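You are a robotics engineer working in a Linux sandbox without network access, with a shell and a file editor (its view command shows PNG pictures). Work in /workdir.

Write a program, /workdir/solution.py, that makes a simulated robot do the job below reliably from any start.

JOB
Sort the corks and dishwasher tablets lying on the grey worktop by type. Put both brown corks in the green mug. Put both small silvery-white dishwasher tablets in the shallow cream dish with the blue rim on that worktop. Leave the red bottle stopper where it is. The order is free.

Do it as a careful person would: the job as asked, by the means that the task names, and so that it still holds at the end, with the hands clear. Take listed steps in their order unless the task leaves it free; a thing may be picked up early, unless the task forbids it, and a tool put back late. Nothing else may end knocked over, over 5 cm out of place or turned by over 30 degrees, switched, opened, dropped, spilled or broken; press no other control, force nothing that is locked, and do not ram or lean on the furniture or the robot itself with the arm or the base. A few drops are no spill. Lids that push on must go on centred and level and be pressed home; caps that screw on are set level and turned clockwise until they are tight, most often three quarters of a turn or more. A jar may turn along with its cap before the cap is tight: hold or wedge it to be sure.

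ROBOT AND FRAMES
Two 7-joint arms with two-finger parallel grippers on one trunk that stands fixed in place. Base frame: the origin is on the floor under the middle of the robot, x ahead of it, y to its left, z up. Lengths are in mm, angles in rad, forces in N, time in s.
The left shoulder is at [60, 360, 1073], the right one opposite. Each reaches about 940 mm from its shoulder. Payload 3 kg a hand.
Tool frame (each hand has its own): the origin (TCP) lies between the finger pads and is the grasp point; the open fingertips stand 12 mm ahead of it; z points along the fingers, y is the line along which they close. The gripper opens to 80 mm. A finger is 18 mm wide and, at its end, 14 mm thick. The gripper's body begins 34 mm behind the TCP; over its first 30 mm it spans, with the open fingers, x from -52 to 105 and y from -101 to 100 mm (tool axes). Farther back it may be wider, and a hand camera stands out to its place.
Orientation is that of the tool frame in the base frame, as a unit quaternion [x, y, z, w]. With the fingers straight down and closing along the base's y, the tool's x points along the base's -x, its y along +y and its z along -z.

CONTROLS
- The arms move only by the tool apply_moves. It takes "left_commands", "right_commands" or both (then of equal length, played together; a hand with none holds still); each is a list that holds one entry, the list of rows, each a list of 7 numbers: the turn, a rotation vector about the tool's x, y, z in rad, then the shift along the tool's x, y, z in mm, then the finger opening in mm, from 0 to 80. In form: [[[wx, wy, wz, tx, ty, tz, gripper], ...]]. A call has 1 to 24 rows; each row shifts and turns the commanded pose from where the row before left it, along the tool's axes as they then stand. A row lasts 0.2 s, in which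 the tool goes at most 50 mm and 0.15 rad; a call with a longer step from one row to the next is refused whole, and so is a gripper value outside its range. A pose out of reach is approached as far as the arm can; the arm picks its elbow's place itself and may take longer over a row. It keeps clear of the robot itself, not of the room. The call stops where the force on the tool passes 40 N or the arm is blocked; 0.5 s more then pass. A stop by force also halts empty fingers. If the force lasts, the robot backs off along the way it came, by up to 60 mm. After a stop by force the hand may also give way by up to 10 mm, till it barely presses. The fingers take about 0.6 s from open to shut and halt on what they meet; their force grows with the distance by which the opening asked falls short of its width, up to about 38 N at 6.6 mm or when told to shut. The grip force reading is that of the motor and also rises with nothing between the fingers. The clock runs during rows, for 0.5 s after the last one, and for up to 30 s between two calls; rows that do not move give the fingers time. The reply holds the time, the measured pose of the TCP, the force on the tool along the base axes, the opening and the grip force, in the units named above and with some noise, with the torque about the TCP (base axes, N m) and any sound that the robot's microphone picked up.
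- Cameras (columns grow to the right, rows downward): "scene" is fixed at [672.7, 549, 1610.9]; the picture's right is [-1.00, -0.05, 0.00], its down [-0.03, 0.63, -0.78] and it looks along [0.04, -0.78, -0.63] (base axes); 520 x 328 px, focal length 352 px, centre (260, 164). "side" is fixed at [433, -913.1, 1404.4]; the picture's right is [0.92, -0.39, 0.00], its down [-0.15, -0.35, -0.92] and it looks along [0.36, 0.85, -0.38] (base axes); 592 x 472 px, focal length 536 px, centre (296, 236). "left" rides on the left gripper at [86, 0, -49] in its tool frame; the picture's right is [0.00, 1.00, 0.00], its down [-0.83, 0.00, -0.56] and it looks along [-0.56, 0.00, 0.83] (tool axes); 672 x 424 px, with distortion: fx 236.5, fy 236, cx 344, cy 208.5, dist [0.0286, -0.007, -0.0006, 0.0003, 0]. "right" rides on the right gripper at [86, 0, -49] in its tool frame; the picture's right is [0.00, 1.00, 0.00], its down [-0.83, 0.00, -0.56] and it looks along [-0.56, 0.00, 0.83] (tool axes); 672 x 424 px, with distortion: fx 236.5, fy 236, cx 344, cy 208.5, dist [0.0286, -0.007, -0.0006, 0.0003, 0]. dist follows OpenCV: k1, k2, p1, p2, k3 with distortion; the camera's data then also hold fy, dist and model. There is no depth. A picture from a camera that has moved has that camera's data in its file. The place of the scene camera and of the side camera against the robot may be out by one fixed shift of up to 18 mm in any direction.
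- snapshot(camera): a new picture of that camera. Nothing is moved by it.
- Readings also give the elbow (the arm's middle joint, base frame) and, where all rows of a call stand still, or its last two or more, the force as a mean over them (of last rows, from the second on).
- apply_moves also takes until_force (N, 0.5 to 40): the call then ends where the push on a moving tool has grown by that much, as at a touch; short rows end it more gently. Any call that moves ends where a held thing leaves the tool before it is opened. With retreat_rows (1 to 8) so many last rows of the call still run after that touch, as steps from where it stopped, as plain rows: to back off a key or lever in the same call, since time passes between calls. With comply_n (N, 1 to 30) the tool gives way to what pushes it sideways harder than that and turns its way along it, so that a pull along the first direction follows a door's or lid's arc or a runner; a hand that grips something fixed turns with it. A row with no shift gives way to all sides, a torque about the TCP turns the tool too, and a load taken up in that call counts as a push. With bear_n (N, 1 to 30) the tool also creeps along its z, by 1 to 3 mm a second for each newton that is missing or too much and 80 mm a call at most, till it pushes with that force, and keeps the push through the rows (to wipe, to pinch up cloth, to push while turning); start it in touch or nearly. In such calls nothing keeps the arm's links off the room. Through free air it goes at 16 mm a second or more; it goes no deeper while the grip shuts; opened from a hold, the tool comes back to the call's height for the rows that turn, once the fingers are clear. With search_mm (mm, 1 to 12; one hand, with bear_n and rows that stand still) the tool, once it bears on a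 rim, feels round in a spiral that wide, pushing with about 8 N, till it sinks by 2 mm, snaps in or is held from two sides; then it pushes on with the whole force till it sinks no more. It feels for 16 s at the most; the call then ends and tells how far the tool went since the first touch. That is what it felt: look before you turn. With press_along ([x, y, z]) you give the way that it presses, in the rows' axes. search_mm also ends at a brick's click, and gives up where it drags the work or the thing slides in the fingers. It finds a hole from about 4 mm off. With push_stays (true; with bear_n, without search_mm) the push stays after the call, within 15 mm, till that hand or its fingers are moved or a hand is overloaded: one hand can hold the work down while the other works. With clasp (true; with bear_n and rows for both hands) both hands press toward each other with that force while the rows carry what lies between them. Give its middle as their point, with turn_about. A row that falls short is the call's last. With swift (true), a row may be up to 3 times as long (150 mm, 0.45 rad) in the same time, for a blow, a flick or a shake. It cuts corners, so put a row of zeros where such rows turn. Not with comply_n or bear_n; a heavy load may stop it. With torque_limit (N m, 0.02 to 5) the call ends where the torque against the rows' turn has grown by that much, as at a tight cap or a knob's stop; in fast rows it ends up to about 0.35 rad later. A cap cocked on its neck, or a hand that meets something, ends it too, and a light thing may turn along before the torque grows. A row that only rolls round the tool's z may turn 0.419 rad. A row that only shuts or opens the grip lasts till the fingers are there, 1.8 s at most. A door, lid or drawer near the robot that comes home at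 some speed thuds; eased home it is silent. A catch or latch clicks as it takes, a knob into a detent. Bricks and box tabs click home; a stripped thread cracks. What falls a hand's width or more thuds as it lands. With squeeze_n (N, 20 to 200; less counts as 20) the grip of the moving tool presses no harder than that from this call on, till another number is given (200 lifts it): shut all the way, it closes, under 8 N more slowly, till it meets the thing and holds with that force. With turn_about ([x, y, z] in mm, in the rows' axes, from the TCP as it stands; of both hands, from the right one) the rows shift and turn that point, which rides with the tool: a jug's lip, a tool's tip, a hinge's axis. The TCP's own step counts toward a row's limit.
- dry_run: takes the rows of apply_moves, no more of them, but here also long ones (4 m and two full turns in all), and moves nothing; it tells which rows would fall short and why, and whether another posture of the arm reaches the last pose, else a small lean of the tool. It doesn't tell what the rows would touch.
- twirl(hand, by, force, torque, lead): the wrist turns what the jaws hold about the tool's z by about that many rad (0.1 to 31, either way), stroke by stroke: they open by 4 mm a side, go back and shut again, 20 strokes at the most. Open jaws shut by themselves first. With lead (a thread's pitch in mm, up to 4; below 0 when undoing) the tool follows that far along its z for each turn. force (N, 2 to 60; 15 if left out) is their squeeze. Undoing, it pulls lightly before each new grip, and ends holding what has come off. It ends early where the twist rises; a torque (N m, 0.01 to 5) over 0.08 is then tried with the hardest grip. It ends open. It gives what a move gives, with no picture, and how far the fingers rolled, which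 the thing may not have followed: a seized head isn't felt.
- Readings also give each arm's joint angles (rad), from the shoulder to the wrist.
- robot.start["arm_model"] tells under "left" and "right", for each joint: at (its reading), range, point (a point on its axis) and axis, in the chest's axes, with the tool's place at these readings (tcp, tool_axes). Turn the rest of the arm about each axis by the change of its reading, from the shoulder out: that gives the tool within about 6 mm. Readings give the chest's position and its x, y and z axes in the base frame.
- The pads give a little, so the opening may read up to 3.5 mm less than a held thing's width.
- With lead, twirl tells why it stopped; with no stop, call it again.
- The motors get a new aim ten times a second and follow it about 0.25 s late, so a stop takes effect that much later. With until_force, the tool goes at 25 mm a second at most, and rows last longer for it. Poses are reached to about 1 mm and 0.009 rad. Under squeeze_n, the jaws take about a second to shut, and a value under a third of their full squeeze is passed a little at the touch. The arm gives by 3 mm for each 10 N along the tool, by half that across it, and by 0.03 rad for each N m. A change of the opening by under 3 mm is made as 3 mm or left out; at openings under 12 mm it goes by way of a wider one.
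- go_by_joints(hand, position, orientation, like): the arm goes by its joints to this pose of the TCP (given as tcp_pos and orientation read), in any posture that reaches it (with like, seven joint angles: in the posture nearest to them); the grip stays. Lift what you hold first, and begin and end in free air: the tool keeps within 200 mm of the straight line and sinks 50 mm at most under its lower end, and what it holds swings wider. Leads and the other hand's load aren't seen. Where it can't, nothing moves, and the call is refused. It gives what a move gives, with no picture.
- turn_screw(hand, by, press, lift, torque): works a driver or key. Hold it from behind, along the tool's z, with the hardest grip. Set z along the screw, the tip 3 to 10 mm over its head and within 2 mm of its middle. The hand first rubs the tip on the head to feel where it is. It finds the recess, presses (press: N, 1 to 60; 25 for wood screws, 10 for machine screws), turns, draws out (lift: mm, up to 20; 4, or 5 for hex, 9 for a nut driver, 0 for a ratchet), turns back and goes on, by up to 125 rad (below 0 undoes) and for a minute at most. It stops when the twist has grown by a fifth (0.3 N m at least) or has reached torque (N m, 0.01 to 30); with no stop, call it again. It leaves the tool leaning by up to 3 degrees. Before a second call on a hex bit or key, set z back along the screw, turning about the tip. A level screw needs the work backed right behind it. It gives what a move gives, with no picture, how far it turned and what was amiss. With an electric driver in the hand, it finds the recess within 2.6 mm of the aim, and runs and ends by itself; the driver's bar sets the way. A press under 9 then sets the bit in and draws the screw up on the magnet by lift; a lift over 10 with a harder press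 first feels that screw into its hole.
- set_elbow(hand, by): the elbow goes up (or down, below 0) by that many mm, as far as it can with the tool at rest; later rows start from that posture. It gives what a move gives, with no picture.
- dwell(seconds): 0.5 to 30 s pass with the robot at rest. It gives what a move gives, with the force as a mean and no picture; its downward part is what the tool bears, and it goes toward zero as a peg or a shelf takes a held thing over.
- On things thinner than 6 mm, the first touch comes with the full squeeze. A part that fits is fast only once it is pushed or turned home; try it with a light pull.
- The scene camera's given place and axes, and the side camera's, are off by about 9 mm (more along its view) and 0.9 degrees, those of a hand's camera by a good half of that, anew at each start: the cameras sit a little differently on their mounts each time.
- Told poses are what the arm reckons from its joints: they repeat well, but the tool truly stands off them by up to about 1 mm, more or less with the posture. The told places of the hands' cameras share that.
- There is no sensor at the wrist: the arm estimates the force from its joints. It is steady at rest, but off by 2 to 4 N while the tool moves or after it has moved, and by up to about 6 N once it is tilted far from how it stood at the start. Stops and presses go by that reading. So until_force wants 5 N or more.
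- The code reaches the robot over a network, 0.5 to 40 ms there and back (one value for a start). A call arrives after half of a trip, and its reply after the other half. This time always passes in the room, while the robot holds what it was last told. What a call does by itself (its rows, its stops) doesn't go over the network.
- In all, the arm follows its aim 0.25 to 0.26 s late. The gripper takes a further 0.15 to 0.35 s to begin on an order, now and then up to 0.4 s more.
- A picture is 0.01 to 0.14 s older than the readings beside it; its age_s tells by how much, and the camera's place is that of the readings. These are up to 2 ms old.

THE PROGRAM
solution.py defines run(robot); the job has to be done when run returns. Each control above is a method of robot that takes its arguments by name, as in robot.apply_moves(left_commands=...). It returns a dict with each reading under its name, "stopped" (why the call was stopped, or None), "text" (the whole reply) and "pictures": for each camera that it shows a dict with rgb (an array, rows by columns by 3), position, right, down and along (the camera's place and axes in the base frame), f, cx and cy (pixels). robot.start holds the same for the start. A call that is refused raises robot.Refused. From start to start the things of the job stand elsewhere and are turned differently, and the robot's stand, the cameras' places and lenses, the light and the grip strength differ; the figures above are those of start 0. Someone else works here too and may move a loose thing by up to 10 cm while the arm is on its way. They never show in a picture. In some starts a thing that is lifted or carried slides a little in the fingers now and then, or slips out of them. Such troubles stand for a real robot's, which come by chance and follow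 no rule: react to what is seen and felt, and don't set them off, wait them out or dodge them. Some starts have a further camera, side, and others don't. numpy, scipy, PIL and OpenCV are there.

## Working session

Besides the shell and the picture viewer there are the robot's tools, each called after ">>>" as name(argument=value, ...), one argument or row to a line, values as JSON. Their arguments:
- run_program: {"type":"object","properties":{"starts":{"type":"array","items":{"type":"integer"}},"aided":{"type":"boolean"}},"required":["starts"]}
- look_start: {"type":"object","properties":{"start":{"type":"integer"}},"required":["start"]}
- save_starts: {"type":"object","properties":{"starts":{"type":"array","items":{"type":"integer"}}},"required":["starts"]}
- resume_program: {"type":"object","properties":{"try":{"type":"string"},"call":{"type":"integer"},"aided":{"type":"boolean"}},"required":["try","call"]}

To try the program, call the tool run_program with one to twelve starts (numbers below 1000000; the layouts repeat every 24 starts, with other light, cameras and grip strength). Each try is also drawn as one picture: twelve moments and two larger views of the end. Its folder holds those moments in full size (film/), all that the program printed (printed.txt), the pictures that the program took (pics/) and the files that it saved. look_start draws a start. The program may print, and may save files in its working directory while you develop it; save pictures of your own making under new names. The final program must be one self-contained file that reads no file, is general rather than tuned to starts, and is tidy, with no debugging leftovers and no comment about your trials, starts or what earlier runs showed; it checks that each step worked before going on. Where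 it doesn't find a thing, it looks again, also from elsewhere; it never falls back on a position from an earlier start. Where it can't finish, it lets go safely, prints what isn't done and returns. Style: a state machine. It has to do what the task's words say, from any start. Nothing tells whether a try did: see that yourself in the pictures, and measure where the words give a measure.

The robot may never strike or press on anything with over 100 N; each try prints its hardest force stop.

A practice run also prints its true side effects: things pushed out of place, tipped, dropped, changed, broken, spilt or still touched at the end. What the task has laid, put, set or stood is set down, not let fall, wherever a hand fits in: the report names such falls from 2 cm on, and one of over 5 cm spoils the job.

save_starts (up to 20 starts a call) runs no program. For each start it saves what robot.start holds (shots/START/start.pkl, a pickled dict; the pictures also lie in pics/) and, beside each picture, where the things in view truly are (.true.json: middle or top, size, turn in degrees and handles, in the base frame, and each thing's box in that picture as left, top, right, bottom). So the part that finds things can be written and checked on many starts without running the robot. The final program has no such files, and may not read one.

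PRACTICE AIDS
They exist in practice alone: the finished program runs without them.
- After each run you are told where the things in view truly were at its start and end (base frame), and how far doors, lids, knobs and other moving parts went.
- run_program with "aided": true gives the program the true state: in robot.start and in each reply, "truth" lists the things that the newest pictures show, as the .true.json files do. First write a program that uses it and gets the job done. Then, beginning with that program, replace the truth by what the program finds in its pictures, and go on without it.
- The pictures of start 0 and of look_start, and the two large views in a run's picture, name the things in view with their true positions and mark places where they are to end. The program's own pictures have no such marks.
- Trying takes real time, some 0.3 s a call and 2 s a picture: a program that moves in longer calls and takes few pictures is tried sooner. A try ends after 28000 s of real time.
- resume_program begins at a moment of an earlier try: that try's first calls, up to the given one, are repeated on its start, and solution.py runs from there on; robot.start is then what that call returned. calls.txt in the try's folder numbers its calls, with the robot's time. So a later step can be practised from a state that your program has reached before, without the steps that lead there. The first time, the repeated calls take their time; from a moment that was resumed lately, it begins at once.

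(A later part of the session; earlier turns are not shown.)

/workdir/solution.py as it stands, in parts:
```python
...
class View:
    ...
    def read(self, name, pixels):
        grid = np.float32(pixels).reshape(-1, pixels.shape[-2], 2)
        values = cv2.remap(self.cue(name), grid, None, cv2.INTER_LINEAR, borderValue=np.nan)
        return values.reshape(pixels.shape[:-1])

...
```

>>> run_program(
  starts=[1384,20419,66126,133161,214570,305053,447857,590402,628803,717720,808811,952007],
)

```text
start 1384: the program ran to its end; ended at 189 s after 100 calls; force stops 0; side effects: none; picture: runs/021_start1384/film.png
truly, at the start (base frame, mm): cork middle [638.0, -200.0, 902.0], turned -90.0 degrees; mug middle [956.0, -423.0, 942.0], turned -70.0 degrees; cork middle [728.0, -380.0, 902.0], turned -90.0 degrees; dishwasher detergent tablet middle [693.0, -93.0, 897.0], turned -10.0 degrees; dishwasher tablet dish middle [730.0, 20.0, 902.0], turned -90.0 degrees; dishwasher detergent tablet middle [721.0, -311.0, 897.0], turned -102.0 degrees; bottle stopper middle [912.0, -307.0, 909.0], turned 147.0 degrees; battery table lamp middle [909.0, 25.0, 1036.0], turned -90.0 degrees; kitchen roll middle [850.0, -215.0, 1002.0], turned -90.0 degrees; lamp button middle [865.0, 25.0, 908.0], slid to -0.0 (shut 0.0, open 4.0); tea towel middle [796.0, -557.0, 1126.0], its own corners [[759.0, -603.0, 891.0], [701.0, -603.0, 951.0], [793.0, -553.0, 1495.0], [761.0, -491.0, 1111.0]], 8% lying open
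truly, at the end (base frame, mm): cork middle [956.0, -407.0, 912.0], turned -114.0 degrees; mug middle [956.0, -423.0, 942.0], turned -70.0 degrees; cork middle [960.0, -410.0, 935.0], turned -90.0 degrees; dishwasher detergent tablet middle [712.0, 22.0, 901.0], turned -7.0 degrees; dishwasher tablet dish middle [730.0, 20.0, 902.0], turned -90.0 degrees; dishwasher detergent tablet middle [748.0, 18.0, 901.0], turned 173.0 degrees; bottle stopper middle [912.0, -307.0, 909.0], turned 147.0 degrees; kitchen roll middle [850.0, -215.0, 1002.0], turned -90.0 degrees; tea towel middle [796.0, -557.0, 1126.0], its own corners [[759.0, -603.0, 891.0], [701.0, -603.0, 951.0], [793.0, -553.0, 1495.0], [761.0, -491.0, 1111.0]], 8% lying open
truly, parts that move: lamp button slides from 0 (shut) to 4 (open) mm: -0 at the start, -0 to -0 on the way, -0 at the end; cutlery drawer slides from 0 (shut) to 359 (open) mm: 0 at the start, 0 to 0 on the way, 0 at the end; utensil drawer slides from 0 (shut) to 359 (open) mm: 0 at the start, 0 to 0 on the way, 0 at the end; oven temperature dial turns from 0 (shut) to 260 (open) degrees: 0 at the start, 0 to 0 on the way, 0 at the end

start 20419: the program ran to its end; ended at 182 s after 98 calls; force stops 0; side effects: none; picture: runs/021_start20419/film.png
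truly, at the start (base frame, mm): cork middle [638.0, -150.0, 902.0], turned -90.0 degrees; mug middle [956.0, -373.0, 942.0], turned -70.0 degrees; cork middle [728.0, -330.0, 902.0], turned -90.0 degrees; dishwasher detergent tablet middle [715.0, -26.0, 897.0], turned 163.0 degrees; dishwasher tablet dish middle [709.0, 91.0, 902.0], turned 153.0 degrees; dishwasher detergent tablet middle [657.0, -229.0, 897.0], turned -98.0 degrees; bottle stopper middle [909.0, -248.0, 909.0], turned -96.0 degrees; tea towel middle [796.0, -507.0, 1126.0], its own corners [[759.0, -553.0, 891.0], [701.0, -553.0, 951.0], [793.0, -503.0, 1495.0], [761.0, -441.0, 1111.0]], 8% lying open; kitchen roll middle [850.0, -165.0, 1002.0], turned -90.0 degrees
truly, at the end (base frame, mm): cork middle [962.0, -357.0, 912.0], turned -104.0 degrees; mug middle [956.0, -373.0, 942.0], turned -70.0 degrees; cork middle [954.0, -356.0, 935.0], turned -102.0 degrees; dishwasher detergent tablet middle [690.0, 96.0, 901.0], turned 164.0 degrees; dishwasher tablet dish middle [709.0, 91.0, 902.0], turned 152.0 degrees; dishwasher detergent tablet middle [725.0, 86.0, 901.0], turned 163.0 degrees; bottle stopper middle [909.0, -248.0, 909.0], turned -95.0 degrees; tea towel middle [796.0, -507.0, 1126.0], its own corners [[759.0, -553.0, 891.0], [701.0, -553.0, 951.0], [793.0, -503.0, 1495.0], [761.0, -441.0, 1111.0]], 8% lying open; kitchen roll middle [850.0, -165.0, 1002.0], turned -90.0 degrees
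truly, parts that move: lamp button slides from 0 (shut) to 4 (open) mm: -0 at the start, -0 to -0 on the way, -0 at the end; cutlery drawer slides from 0 (shut) to 359 (open) mm: 0 at the start, 0 to 0 on the way, 0 at the end; utensil drawer slides from 0 (shut) to 359 (open) mm: 0 at the start, 0 to 0 on the way, 0 at the end; oven temperature dial turns from 0 (shut) to 260 (open) degrees: 0 at the start, 0 to 0 on the way, 0 at the end

start 66126: the program ran to its end; ended at 169 s after 94 calls; force stops 0; side effects: none; picture: runs/021_start66126/film.png
truly, at the start (base frame, mm): cork middle [638.0, -200.0, 902.0], turned -90.0 degrees; mug middle [956.0, -423.0, 942.0], turned -70.0 degrees; cork middle [728.0, -380.0, 902.0], turned -90.0 degrees; dishwasher detergent tablet middle [802.0, -95.0, 897.0], turned -78.0 degrees; dishwasher tablet dish middle [701.0, 7.0, 902.0], turned 83.0 degrees; dishwasher detergent tablet middle [778.0, -229.0, 897.0], turned -56.0 degrees; bottle stopper middle [925.0, -300.0, 909.0], turned -90.0 degrees; tea towel middle [796.0, -557.0, 1126.0], its own corners [[759.0, -603.0, 891.0], [701.0, -603.0, 951.0], [793.0, -553.0, 1495.0], [761.0, -491.0, 1111.0]], 8% lying open; kitchen roll middle [850.0, -215.0, 1002.0], turned -90.0 degrees
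truly, at the end (base frame, mm): cork middle [952.0, -416.0, 912.0], turned -115.0 degrees; mug middle [956.0, -423.0, 942.0], turned -70.0 degrees; cork middle [960.0, -393.0, 918.0], turned -160.0 degrees; dishwasher detergent tablet middle [720.0, 4.0, 901.0], turned -86.0 degrees; dishwasher tablet dish middle [701.0, 7.0, 902.0], turned 83.0 degrees; dishwasher detergent tablet middle [685.0, 7.0, 901.0], turned -2.0 degrees; bottle stopper middle [925.0, -300.0, 909.0], turned -90.0 degrees; kitchen roll middle [850.0, -215.0, 1002.0], turned -90.0 degrees; tea towel middle [796.0, -557.0, 1126.0], its own corners [[759.0, -603.0, 891.0], [701.0, -603.0, 951.0], [793.0, -553.0, 1495.0], [761.0, -491.0, 1111.0]], 8% lying open
truly, parts that move: lamp button slides from 0 (shut) to 4 (open) mm: -0 at the start, -0 to -0 on the way, -0 at the end; cutlery drawer slides from 0 (shut) to 359 (open) mm: 0 at the start, 0 to 0 on the way, 0 at the end; utensil drawer slides from 0 (shut) to 359 (open) mm: 0 at the start, 0 to 0 on the way, 0 at the end; oven temperature dial turns from 0 (shut) to 260 (open) degrees: 0 at the start, 0 to 0 on the way, 0 at the end

start 133161: the program ran to its end; ended at 195 s after 102 calls; force stops 0; side effects: none; picture: runs/021_start133161/film.png
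truly, at the start (base frame, mm): cork middle [688.0, -150.0, 902.0], turned -90.0 degrees; mug middle [1006.0, -373.0, 942.0], turned -70.0 degrees; cork middle [778.0, -330.0, 902.0], turned -90.0 degrees; dishwasher detergent tablet middle [796.0, -52.0, 897.0], turned -8.0 degrees; dishwasher tablet dish middle [750.0, 80.0, 902.0], turned -43.0 degrees; dishwasher detergent tablet middle [814.0, -274.0, 897.0], turned 43.0 degrees; bottle stopper middle [975.0, -250.0, 909.0], turned -90.0 degrees; tea towel middle [846.0, -507.0, 1126.0], its own corners [[809.0, -553.0, 891.0], [751.0, -553.0, 951.0], [843.0, -503.0, 1495.0], [811.0, -441.0, 1111.0]], 8% lying open
truly, at the end (base frame, mm): cork middle [1006.0, -340.0, 912.0], turned -112.0 degrees; mug middle [1006.0, -373.0, 942.0], turned -70.0 degrees; cork middle [1001.0, -363.0, 912.0], turned -112.0 degrees; dishwasher detergent tablet middle [732.0, 83.0, 901.0], turned -8.0 degrees; dishwasher tablet dish middle [750.0, 80.0, 902.0], turned -43.0 degrees; dishwasher detergent tablet middle [767.0, 78.0, 901.0], turned -5.0 degrees; bottle stopper middle [975.0, -250.0, 909.0], turned -90.0 degrees; tea towel middle [846.0, -507.0, 1126.0], its own corners [[809.0, -553.0, 891.0], [751.0, -553.0, 951.0], [843.0, -503.0, 1495.0], [811.0, -441.0, 1111.0]], 8% lying open; kitchen roll middle [900.0, -165.0, 1002.0], turned -90.0 degrees
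truly, parts that move: lamp button slides from 0 (shut) to 4 (open) mm: -0 at the start, -0 to -0 on the way, -0 at the end; utensil drawer slides from 0 (shut) to 359 (open) mm: 0 at the start, 0 to 0 on the way, 0 at the end; cutlery drawer slides from 0 (shut) to 359 (open) mm: 0 at the start, 0 to 0 on the way, 0 at the end; oven temperature dial turns from 0 (shut) to 260 (open) degrees: 0 at the start, 0 to 0 on the way, 0 at the end

start 214570: the program ran to its end; ended at 203 s after 107 calls; force stops 0; side effects: none; picture: runs/021_start214570/film.png
truly, at the start (base frame, mm): cork middle [638.0, -150.0, 902.0], turned -90.0 degrees; mug middle [956.0, -373.0, 942.0], turned -70.0 degrees; cork middle [728.0, -330.0, 902.0], turned -90.0 degrees; dishwasher detergent tablet middle [783.0, -108.0, 897.0], turned 53.0 degrees; dishwasher tablet dish middle [741.0, 36.0, 902.0], turned 7.0 degrees; dishwasher detergent tablet middle [805.0, -285.0, 897.0], turned 91.0 degrees; bottle stopper middle [930.0, -231.0, 909.0], turned 81.0 degrees; tea towel middle [796.0, -507.0, 1126.0], its own corners [[759.0, -553.0, 891.0], [701.0, -553.0, 951.0], [793.0, -503.0, 1495.0], [761.0, -441.0, 1111.0]], 8% lying open
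truly, at the end (base frame, mm): cork middle [961.0, -352.0, 912.0], turned -113.0 degrees; mug middle [956.0, -373.0, 942.0], turned -70.0 degrees; cork middle [952.0, -373.0, 921.0], turned -9.0 degrees; dishwasher detergent tablet middle [758.0, 34.0, 901.0], turned 86.0 degrees; dishwasher tablet dish middle [740.0, 35.0, 902.0], turned 7.0 degrees; dishwasher detergent tablet middle [722.0, 27.0, 901.0], turned 26.0 degrees; bottle stopper middle [930.0, -231.0, 909.0], turned 81.0 degrees; tea towel middle [796.0, -507.0, 1126.0], its own corners [[759.0, -553.0, 891.0], [701.0, -553.0, 951.0], [793.0, -503.0, 1495.0], [761.0, -441.0, 1111.0]], 8% lying open; kitchen roll middle [850.0, -165.0, 1002.0], turned -90.0 degrees
truly, parts that move: lamp button slides from 0 (shut) to 4 (open) mm: -0 at the start, -0 to -0 on the way, -0 at the end; cutlery drawer slides from 0 (shut) to 359 (open) mm: 0 at the start, 0 to 0 on the way, 0 at the end; utensil drawer slides from 0 (shut) to 359 (open) mm: 0 at the start, 0 to 0 on the way, 0 at the end

start 305053: the program ran to its end; ended at 200 s after 104 calls; force stops 0; side effects: none; picture: runs/021_start305053/film.png
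truly, at the start (base frame, mm): cork middle [638.0, -150.0, 902.0], turned -90.0 degrees; mug middle [956.0, -373.0, 942.0], turned -70.0 degrees; cork middle [728.0, -330.0, 902.0], turned -90.0 degrees; dishwasher detergent tablet middle [761.0, -99.0, 897.0], turned 141.0 degrees; dishwasher tablet dish middle [713.0, 93.0, 902.0], turned 19.0 degrees; dishwasher detergent tablet middle [764.0, -211.0, 897.0], turned -75.0 degrees; bottle stopper middle [920.0, -264.0, 909.0], turned 87.0 degrees; tea towel middle [796.0, -507.0, 1126.0], its own corners [[759.0, -553.0, 891.0], [701.0, -553.0, 951.0], [793.0, -503.0, 1495.0], [761.0, -441.0, 1111.0]], 8% lying open; kitchen roll middle [850.0, -165.0, 1002.0], turned -90.0 degrees
truly, at the end (base frame, mm): cork middle [960.0, -345.0, 912.0], turned -124.0 degrees; mug middle [956.0, -373.0, 942.0], turned -70.0 degrees; cork middle [955.0, -371.0, 921.0], turned -71.0 degrees; dishwasher detergent tablet middle [700.0, 107.0, 901.0], turned 132.0 degrees; dishwasher tablet dish middle [713.0, 93.0, 902.0], turned 19.0 degrees; dishwasher detergent tablet middle [725.0, 81.0, 901.0], turned -139.0 degrees; bottle stopper middle [920.0, -264.0, 909.0], turned 87.0 degrees; tea towel middle [796.0, -507.0, 1126.0], its own corners [[759.0, -553.0, 891.0], [701.0, -553.0, 951.0], [793.0, -503.0, 1495.0], [761.0, -441.0, 1111.0]], 8% lying open; kitchen roll middle [850.0, -165.0, 1002.0], turned -90.0 degrees
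truly, parts that move: lamp button slides from 0 (shut) to 4 (open) mm: -0 at the start, -0 to -0 on the way, -0 at the end; cutlery drawer slides from 0 (shut) to 359 (open) mm: 0 at the start, 0 to 0 on the way, 0 at the end; utensil drawer slides from 0 (shut) to 359 (open) mm: 0 at the start, 0 to 0 on the way, 0 at the end; oven temperature dial turns from 0 (shut) to 260 (open) degrees: 0 at the start, 0 to 0 on the way, 0 at the end

start 447857: the program ran to its end; ended at 185 s after 99 calls; force stops 0; side effects: none; picture: runs/021_start447857/film.png
truly, at the start (base frame, mm): cork middle [638.0, -150.0, 902.0], turned -90.0 degrees; mug middle [956.0, -373.0, 942.0], turned -70.0 degrees; cork middle [728.0, -330.0, 902.0], turned -90.0 degrees; dishwasher detergent tablet middle [793.0, -91.0, 897.0], turned -34.0 degrees; dishwasher tablet dish middle [683.0, 71.0, 902.0], turned 86.0 degrees; dishwasher detergent tablet middle [714.0, -276.0, 897.0], turned 172.0 degrees; bottle stopper middle [925.0, -250.0, 909.0], turned -90.0 degrees; tea towel middle [796.0, -507.0, 1126.0], its own corners [[759.0, -553.0, 891.0], [701.0, -553.0, 951.0], [793.0, -503.0, 1495.0], [761.0, -441.0, 1111.0]], 8% lying open
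truly, at the end (base frame, mm): cork middle [960.0, -357.0, 912.0], turned -100.0 degrees; mug middle [956.0, -373.0, 942.0], turned -70.0 degrees; cork middle [959.0, -362.0, 935.0], turned -101.0 degrees; dishwasher detergent tablet middle [683.0, 58.0, 901.0], turned 93.0 degrees; dishwasher tablet dish middle [683.0, 71.0, 902.0], turned 85.0 degrees; dishwasher detergent tablet middle [681.0, 90.0, 901.0], turned -177.0 degrees; bottle stopper middle [925.0, -250.0, 909.0], turned -90.0 degrees; tea towel middle [796.0, -507.0, 1126.0], its own corners [[759.0, -553.0, 891.0], [701.0, -553.0, 951.0], [793.0, -503.0, 1495.0], [761.0, -441.0, 1111.0]], 8% lying open; kitchen roll middle [850.0, -165.0, 1002.0], turned -90.0 degrees
truly, parts that move: lamp button slides from 0 (shut) to 4 (open) mm: -0 at the start, -0 to -0 on the way, -0 at the end; cutlery drawer slides from 0 (shut) to 359 (open) mm: 0 at the start, 0 to 0 on the way, 0 at the end; utensil drawer slides from 0 (shut) to 359 (open) mm: 0 at the start, 0 to 0 on the way, 0 at the end; oven temperature dial turns from 0 (shut) to 260 (open) degrees: 0 at the start, 0 to 0 on the way, 0 at the end

start 590402: the program ran to its end; ended at 196 s after 100 calls; force stops 0; side effects: none; picture: runs/021_start590402/film.png
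truly, at the start (base frame, mm): cork middle [638.0, -200.0, 902.0], turned -90.0 degrees; mug middle [956.0, -423.0, 942.0], turned -70.0 degrees; cork middle [728.0, -380.0, 902.0], turned -90.0 degrees; dishwasher detergent tablet middle [729.0, -181.0, 897.0], turned -142.0 degrees; dishwasher tablet dish middle [711.0, 8.0, 902.0], turned 151.0 degrees; dishwasher detergent tablet middle [663.0, -321.0, 897.0], turned -63.0 degrees; bottle stopper middle [937.0, -301.0, 909.0], turned 105.0 degrees; tea towel middle [796.0, -557.0, 1126.0], its own corners [[759.0, -603.0, 891.0], [701.0, -603.0, 951.0], [793.0, -553.0, 1495.0], [761.0, -491.0, 1111.0]], 8% lying open
truly, at the end (base frame, mm): cork middle [961.0, -407.0, 912.0], turned -104.0 degrees; mug middle [956.0, -423.0, 942.0], turned -70.0 degrees; cork middle [960.0, -409.0, 935.0], turned -100.0 degrees; dishwasher detergent tablet middle [724.0, -4.0, 901.0], turned -134.0 degrees; dishwasher tablet dish middle [711.0, 8.0, 902.0], turned 151.0 degrees; dishwasher detergent tablet middle [699.0, 21.0, 901.0], turned -53.0 degrees; bottle stopper middle [937.0, -301.0, 909.0], turned 105.0 degrees; kitchen roll middle [850.0, -215.0, 1002.0], turned -90.0 degrees; tea towel middle [796.0, -557.0, 1126.0], its own corners [[759.0, -603.0, 891.0], [701.0, -603.0, 951.0], [793.0, -553.0, 1495.0], [761.0, -491.0, 1111.0]], 8% lying open
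truly, parts that move: lamp button slides from 0 (shut) to 4 (open) mm: -0 at the start, -0 to -0 on the way, -0 at the end; cutlery drawer slides from 0 (shut) to 359 (open) mm: 0 at the start, 0 to 0 on the way, 0 at the end; utensil drawer slides from 0 (shut) to 359 (open) mm: 0 at the start, 0 to 0 on the way, 0 at the end; oven temperature dial turns from 0 (shut) to 260 (open) degrees: 0 at the start, 0 to 0 on the way, 0 at the end

start 628803: the program ran to its end; ended at 186 s after 97 calls; force stops 0; side effects: none; picture: runs/021_start628803/film.png
truly, at the start (base frame, mm): cork middle [638.0, -200.0, 902.0], turned -90.0 degrees; mug middle [956.0, -423.0, 942.0], turned -70.0 degrees; cork middle [728.0, -380.0, 902.0], turned -90.0 degrees; dishwasher detergent tablet middle [691.0, -125.0, 897.0], turned -99.0 degrees; dishwasher tablet dish middle [679.0, 1.0, 902.0], turned -17.0 degrees; dishwasher detergent tablet middle [805.0, -334.0, 897.0], turned -128.0 degrees; bottle stopper middle [925.0, -300.0, 909.0], turned -90.0 degrees; tea towel middle [796.0, -557.0, 1126.0], its own corners [[759.0, -603.0, 891.0], [701.0, -603.0, 951.0], [793.0, -553.0, 1495.0], [761.0, -491.0, 1111.0]], 8% lying open
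truly, at the end (base frame, mm): cork middle [961.0, -399.0, 912.0], turned -119.0 degrees; mug middle [956.0, -423.0, 942.0], turned -70.0 degrees; cork middle [951.0, -422.0, 920.0], turned -46.0 degrees; dishwasher detergent tablet middle [684.0, 20.0, 901.0], turned -107.0 degrees; dishwasher tablet dish middle [679.0, 1.0, 902.0], turned -17.0 degrees; dishwasher detergent tablet middle [674.0, -15.0, 901.0], turned -106.0 degrees; bottle stopper middle [925.0, -300.0, 909.0], turned -90.0 degrees; kitchen roll middle [850.0, -215.0, 1002.0], turned -90.0 degrees; tea towel middle [796.0, -557.0, 1126.0], its own corners [[759.0, -603.0, 891.0], [701.0, -603.0, 951.0], [793.0, -553.0, 1495.0], [761.0, -491.0, 1111.0]], 8% lying open
truly, parts that move: lamp button slides from 0 (shut) to 4 (open) mm: -0 at the start, -0 to -0 on the way, -0 at the end; cutlery drawer slides from 0 (shut) to 359 (open) mm: 0 at the start, 0 to 0 on the way, 0 at the end; utensil drawer slides from 0 (shut) to 359 (open) mm: 0 at the start, 0 to 0 on the way, 0 at the end; oven temperature dial turns from 0 (shut) to 260 (open) degrees: 0 at the start, 0 to 0 on the way, 0 at the end

start 717720: the program ran to its end; ended at 183 s after 100 calls; force stops 0; side effects: none; picture: runs/021_start717720/film.png
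truly, at the start (base frame, mm): cork middle [638.0, -150.0, 902.0], turned -90.0 degrees; mug middle [956.0, -373.0, 942.0], turned -70.0 degrees; cork middle [728.0, -330.0, 902.0], turned -90.0 degrees; dishwasher detergent tablet middle [749.0, -114.0, 897.0], turned -126.0 degrees; dishwasher tablet dish middle [690.0, 61.0, 902.0], turned -113.0 degrees; dishwasher detergent tablet middle [736.0, -212.0, 897.0], turned -109.0 degrees; bottle stopper middle [906.0, -252.0, 909.0], turned 100.0 degrees; tea towel middle [796.0, -507.0, 1126.0], its own corners [[759.0, -553.0, 891.0], [701.0, -553.0, 951.0], [793.0, -503.0, 1495.0], [761.0, -441.0, 1111.0]], 8% lying open; battery table lamp middle [909.0, 75.0, 1036.0], turned -90.0 degrees; kitchen roll middle [850.0, -165.0, 1002.0], turned -90.0 degrees
truly, at the end (base frame, mm): cork middle [951.0, -366.0, 912.0], turned -109.0 degrees; mug middle [956.0, -373.0, 942.0], turned -70.0 degrees; cork middle [953.0, -341.0, 912.0], turned 75.0 degrees; dishwasher detergent tablet middle [682.0, 63.0, 901.0], turned -107.0 degrees; dishwasher tablet dish middle [690.0, 61.0, 902.0], turned -113.0 degrees; dishwasher detergent tablet middle [710.0, 52.0, 901.0], turned -110.0 degrees; bottle stopper middle [906.0, -252.0, 909.0], turned 100.0 degrees; tea towel middle [796.0, -507.0, 1126.0], its own corners [[759.0, -553.0, 891.0], [701.0, -553.0, 951.0], [793.0, -503.0, 1495.0], [761.0, -441.0, 1111.0]], 8% lying open; kitchen roll middle [850.0, -165.0, 1002.0], turned -90.0 degrees
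truly, parts that move: lamp button slides from 0 (shut) to 4 (open) mm: -0 at the start, -0 to -0 on the way, -0 at the end; cutlery drawer slides from 0 (shut) to 359 (open) mm: 0 at the start, 0 to 0 on the way, 0 at the end; utensil drawer slides from 0 (shut) to 359 (open) mm: 0 at the start, 0 to 0 on the way, 0 at the end; oven temperature dial turns from 0 (shut) to 260 (open) degrees: 0 at the start, 0 to 0 on the way, 0 at the end

start 808811: the program ran to its end; ended at 201 s after 103 calls; force stops 0; side effects: none; picture: runs/021_start808811/film.png
truly, at the start (base frame, mm): cork middle [638.0, -200.0, 902.0], turned -90.0 degrees; mug middle [956.0, -423.0, 942.0], turned -70.0 degrees; cork middle [728.0, -380.0, 902.0], turned -90.0 degrees; dishwasher detergent tablet middle [746.0, -75.0, 897.0], turned -164.0 degrees; dishwasher tablet dish middle [730.0, 20.0, 902.0], turned -90.0 degrees; dishwasher detergent tablet middle [753.0, -309.0, 897.0], turned 157.0 degrees; bottle stopper middle [925.0, -300.0, 909.0], turned -90.0 degrees; tea towel middle [796.0, -557.0, 1126.0], its own corners [[759.0, -603.0, 891.0], [701.0, -603.0, 951.0], [793.0, -553.0, 1495.0], [761.0, -491.0, 1111.0]], 8% lying open; battery table lamp middle [909.0, 25.0, 1036.0], turned -90.0 degrees; lamp button middle [865.0, 25.0, 908.0], slid to -0.0 (shut 0.0, open 4.0); kitchen roll middle [850.0, -215.0, 1002.0], turned -90.0 degrees
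truly, at the end (base frame, mm): cork middle [961.0, -396.0, 912.0], turned -127.0 degrees; mug middle [956.0, -423.0, 942.0], turned -70.0 degrees; cork middle [952.0, -422.0, 921.0], turned -80.0 degrees; dishwasher detergent tablet middle [750.0, 22.0, 901.0], turned 96.0 degrees; dishwasher tablet dish middle [729.0, 20.0, 902.0], turned -90.0 degrees; dishwasher detergent tablet middle [711.0, 26.0, 901.0], turned 160.0 degrees; bottle stopper middle [925.0, -300.0, 909.0], turned -90.0 degrees; kitchen roll middle [850.0, -215.0, 1002.0], turned -90.0 degrees; tea towel middle [796.0, -557.0, 1126.0], its own corners [[759.0, -603.0, 891.0], [701.0, -603.0, 951.0], [793.0, -553.0, 1495.0], [761.0, -491.0, 1111.0]], 8% lying open
truly, parts that move: lamp button slides from 0 (shut) to 4 (open) mm: -0 at the start, -0 to -0 on the way, -0 at the end; cutlery drawer slides from 0 (shut) to 359 (open) mm: 0 at the start, 0 to 0 on the way, 0 at the end; utensil drawer slides from 0 (shut) to 359 (open) mm: 0 at the start, 0 to 0 on the way, 0 at the end

start 952007: the program ran to its end; ended at 173 s after 94 calls; force stops 0; side effects: none; picture: runs/021_start952007/film.png
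truly, at the start (base frame, mm): cork middle [638.0, -150.0, 902.0], turned -90.0 degrees; mug middle [956.0, -373.0, 942.0], turned -70.0 degrees; cork middle [728.0, -330.0, 902.0], turned -90.0 degrees; dishwasher detergent tablet middle [762.0, -38.0, 897.0], turned -99.0 degrees; dishwasher tablet dish middle [683.0, 78.0, 902.0], turned 0.0 degrees; dishwasher detergent tablet middle [695.0, -193.0, 897.0], turned -63.0 degrees; bottle stopper middle [925.0, -250.0, 909.0], turned -90.0 degrees; tea towel middle [796.0, -507.0, 1126.0], its own corners [[759.0, -553.0, 891.0], [701.0, -553.0, 951.0], [793.0, -503.0, 1495.0], [761.0, -441.0, 1111.0]], 8% lying open
truly, at the end (base frame, mm): cork middle [959.0, -343.0, 912.0], turned -125.0 degrees; mug middle [956.0, -373.0, 942.0], turned -70.0 degrees; cork middle [946.0, -371.0, 916.0], turned -92.0 degrees; dishwasher detergent tablet middle [676.0, 88.0, 901.0], turned -148.0 degrees; dishwasher tablet dish middle [683.0, 78.0, 902.0], turned 0.0 degrees; dishwasher detergent tablet middle [692.0, 61.0, 901.0], turned -61.0 degrees; bottle stopper middle [925.0, -250.0, 909.0], turned -90.0 degrees; tea towel middle [796.0, -507.0, 1126.0], its own corners [[759.0, -553.0, 891.0], [701.0, -553.0, 951.0], [793.0, -503.0, 1495.0], [761.0, -441.0, 1111.0]], 8% lying open; kitchen roll middle [850.0, -165.0, 1002.0], turned -90.0 degrees
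truly, parts that move: lamp button slides from 0 (shut) to 4 (open) mm: -0 at the start, -0 to -0 on the way, -0 at the end; cutlery drawer slides from 0 (shut) to 359 (open) mm: 0 at the start, 0 to 0 on the way, 0 at the end; utensil drawer slides from 0 (shut) to 359 (open) mm: 0 at the start, 0 to 0 on the way, 0 at the end; oven temperature dial turns from 0 (shut) to 260 (open) degrees: 0 at the start, 0 to 0 on the way, 0 at the end
```

```bash
cd /workdir; for d in runs/021_* runs/019_*; do echo -n "$(wc -c < $d/printed.txt):$(cmp -s $d/solution.py solution.py && echo same) "; done; echo; md5sum solution.py
```

```text
0:same 0:same 0:same 0:same 0:same 0:same 0:same 0:same 0:same 0:same 0:same 0:same 0:same 0:same 
47aa845f994611ab3f7162f4916c090e  solution.py
```

View /workdir/runs/021_start952007/film.png

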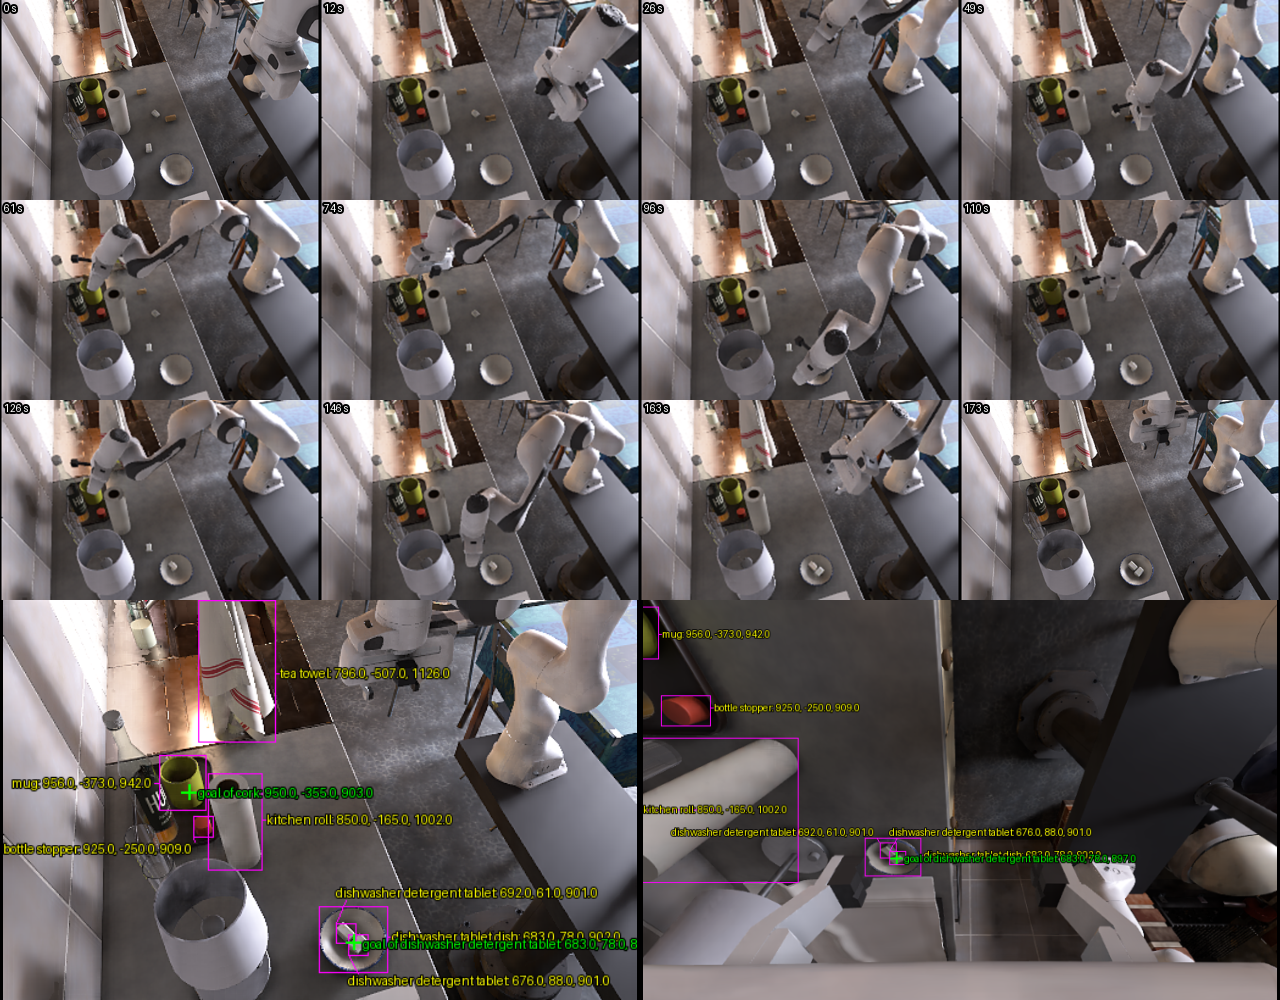

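```bash
cd /workdir && md5sum solution.py && python3 -c "import ast;ast.parse(open('solution.py').read());print('parses')" && grep -nE "open\(|truth|pickle|imwrite|np\.load" solution.py
```

```text
47aa845f994611ab3f7162f4916c090e  solution.py
parses
```

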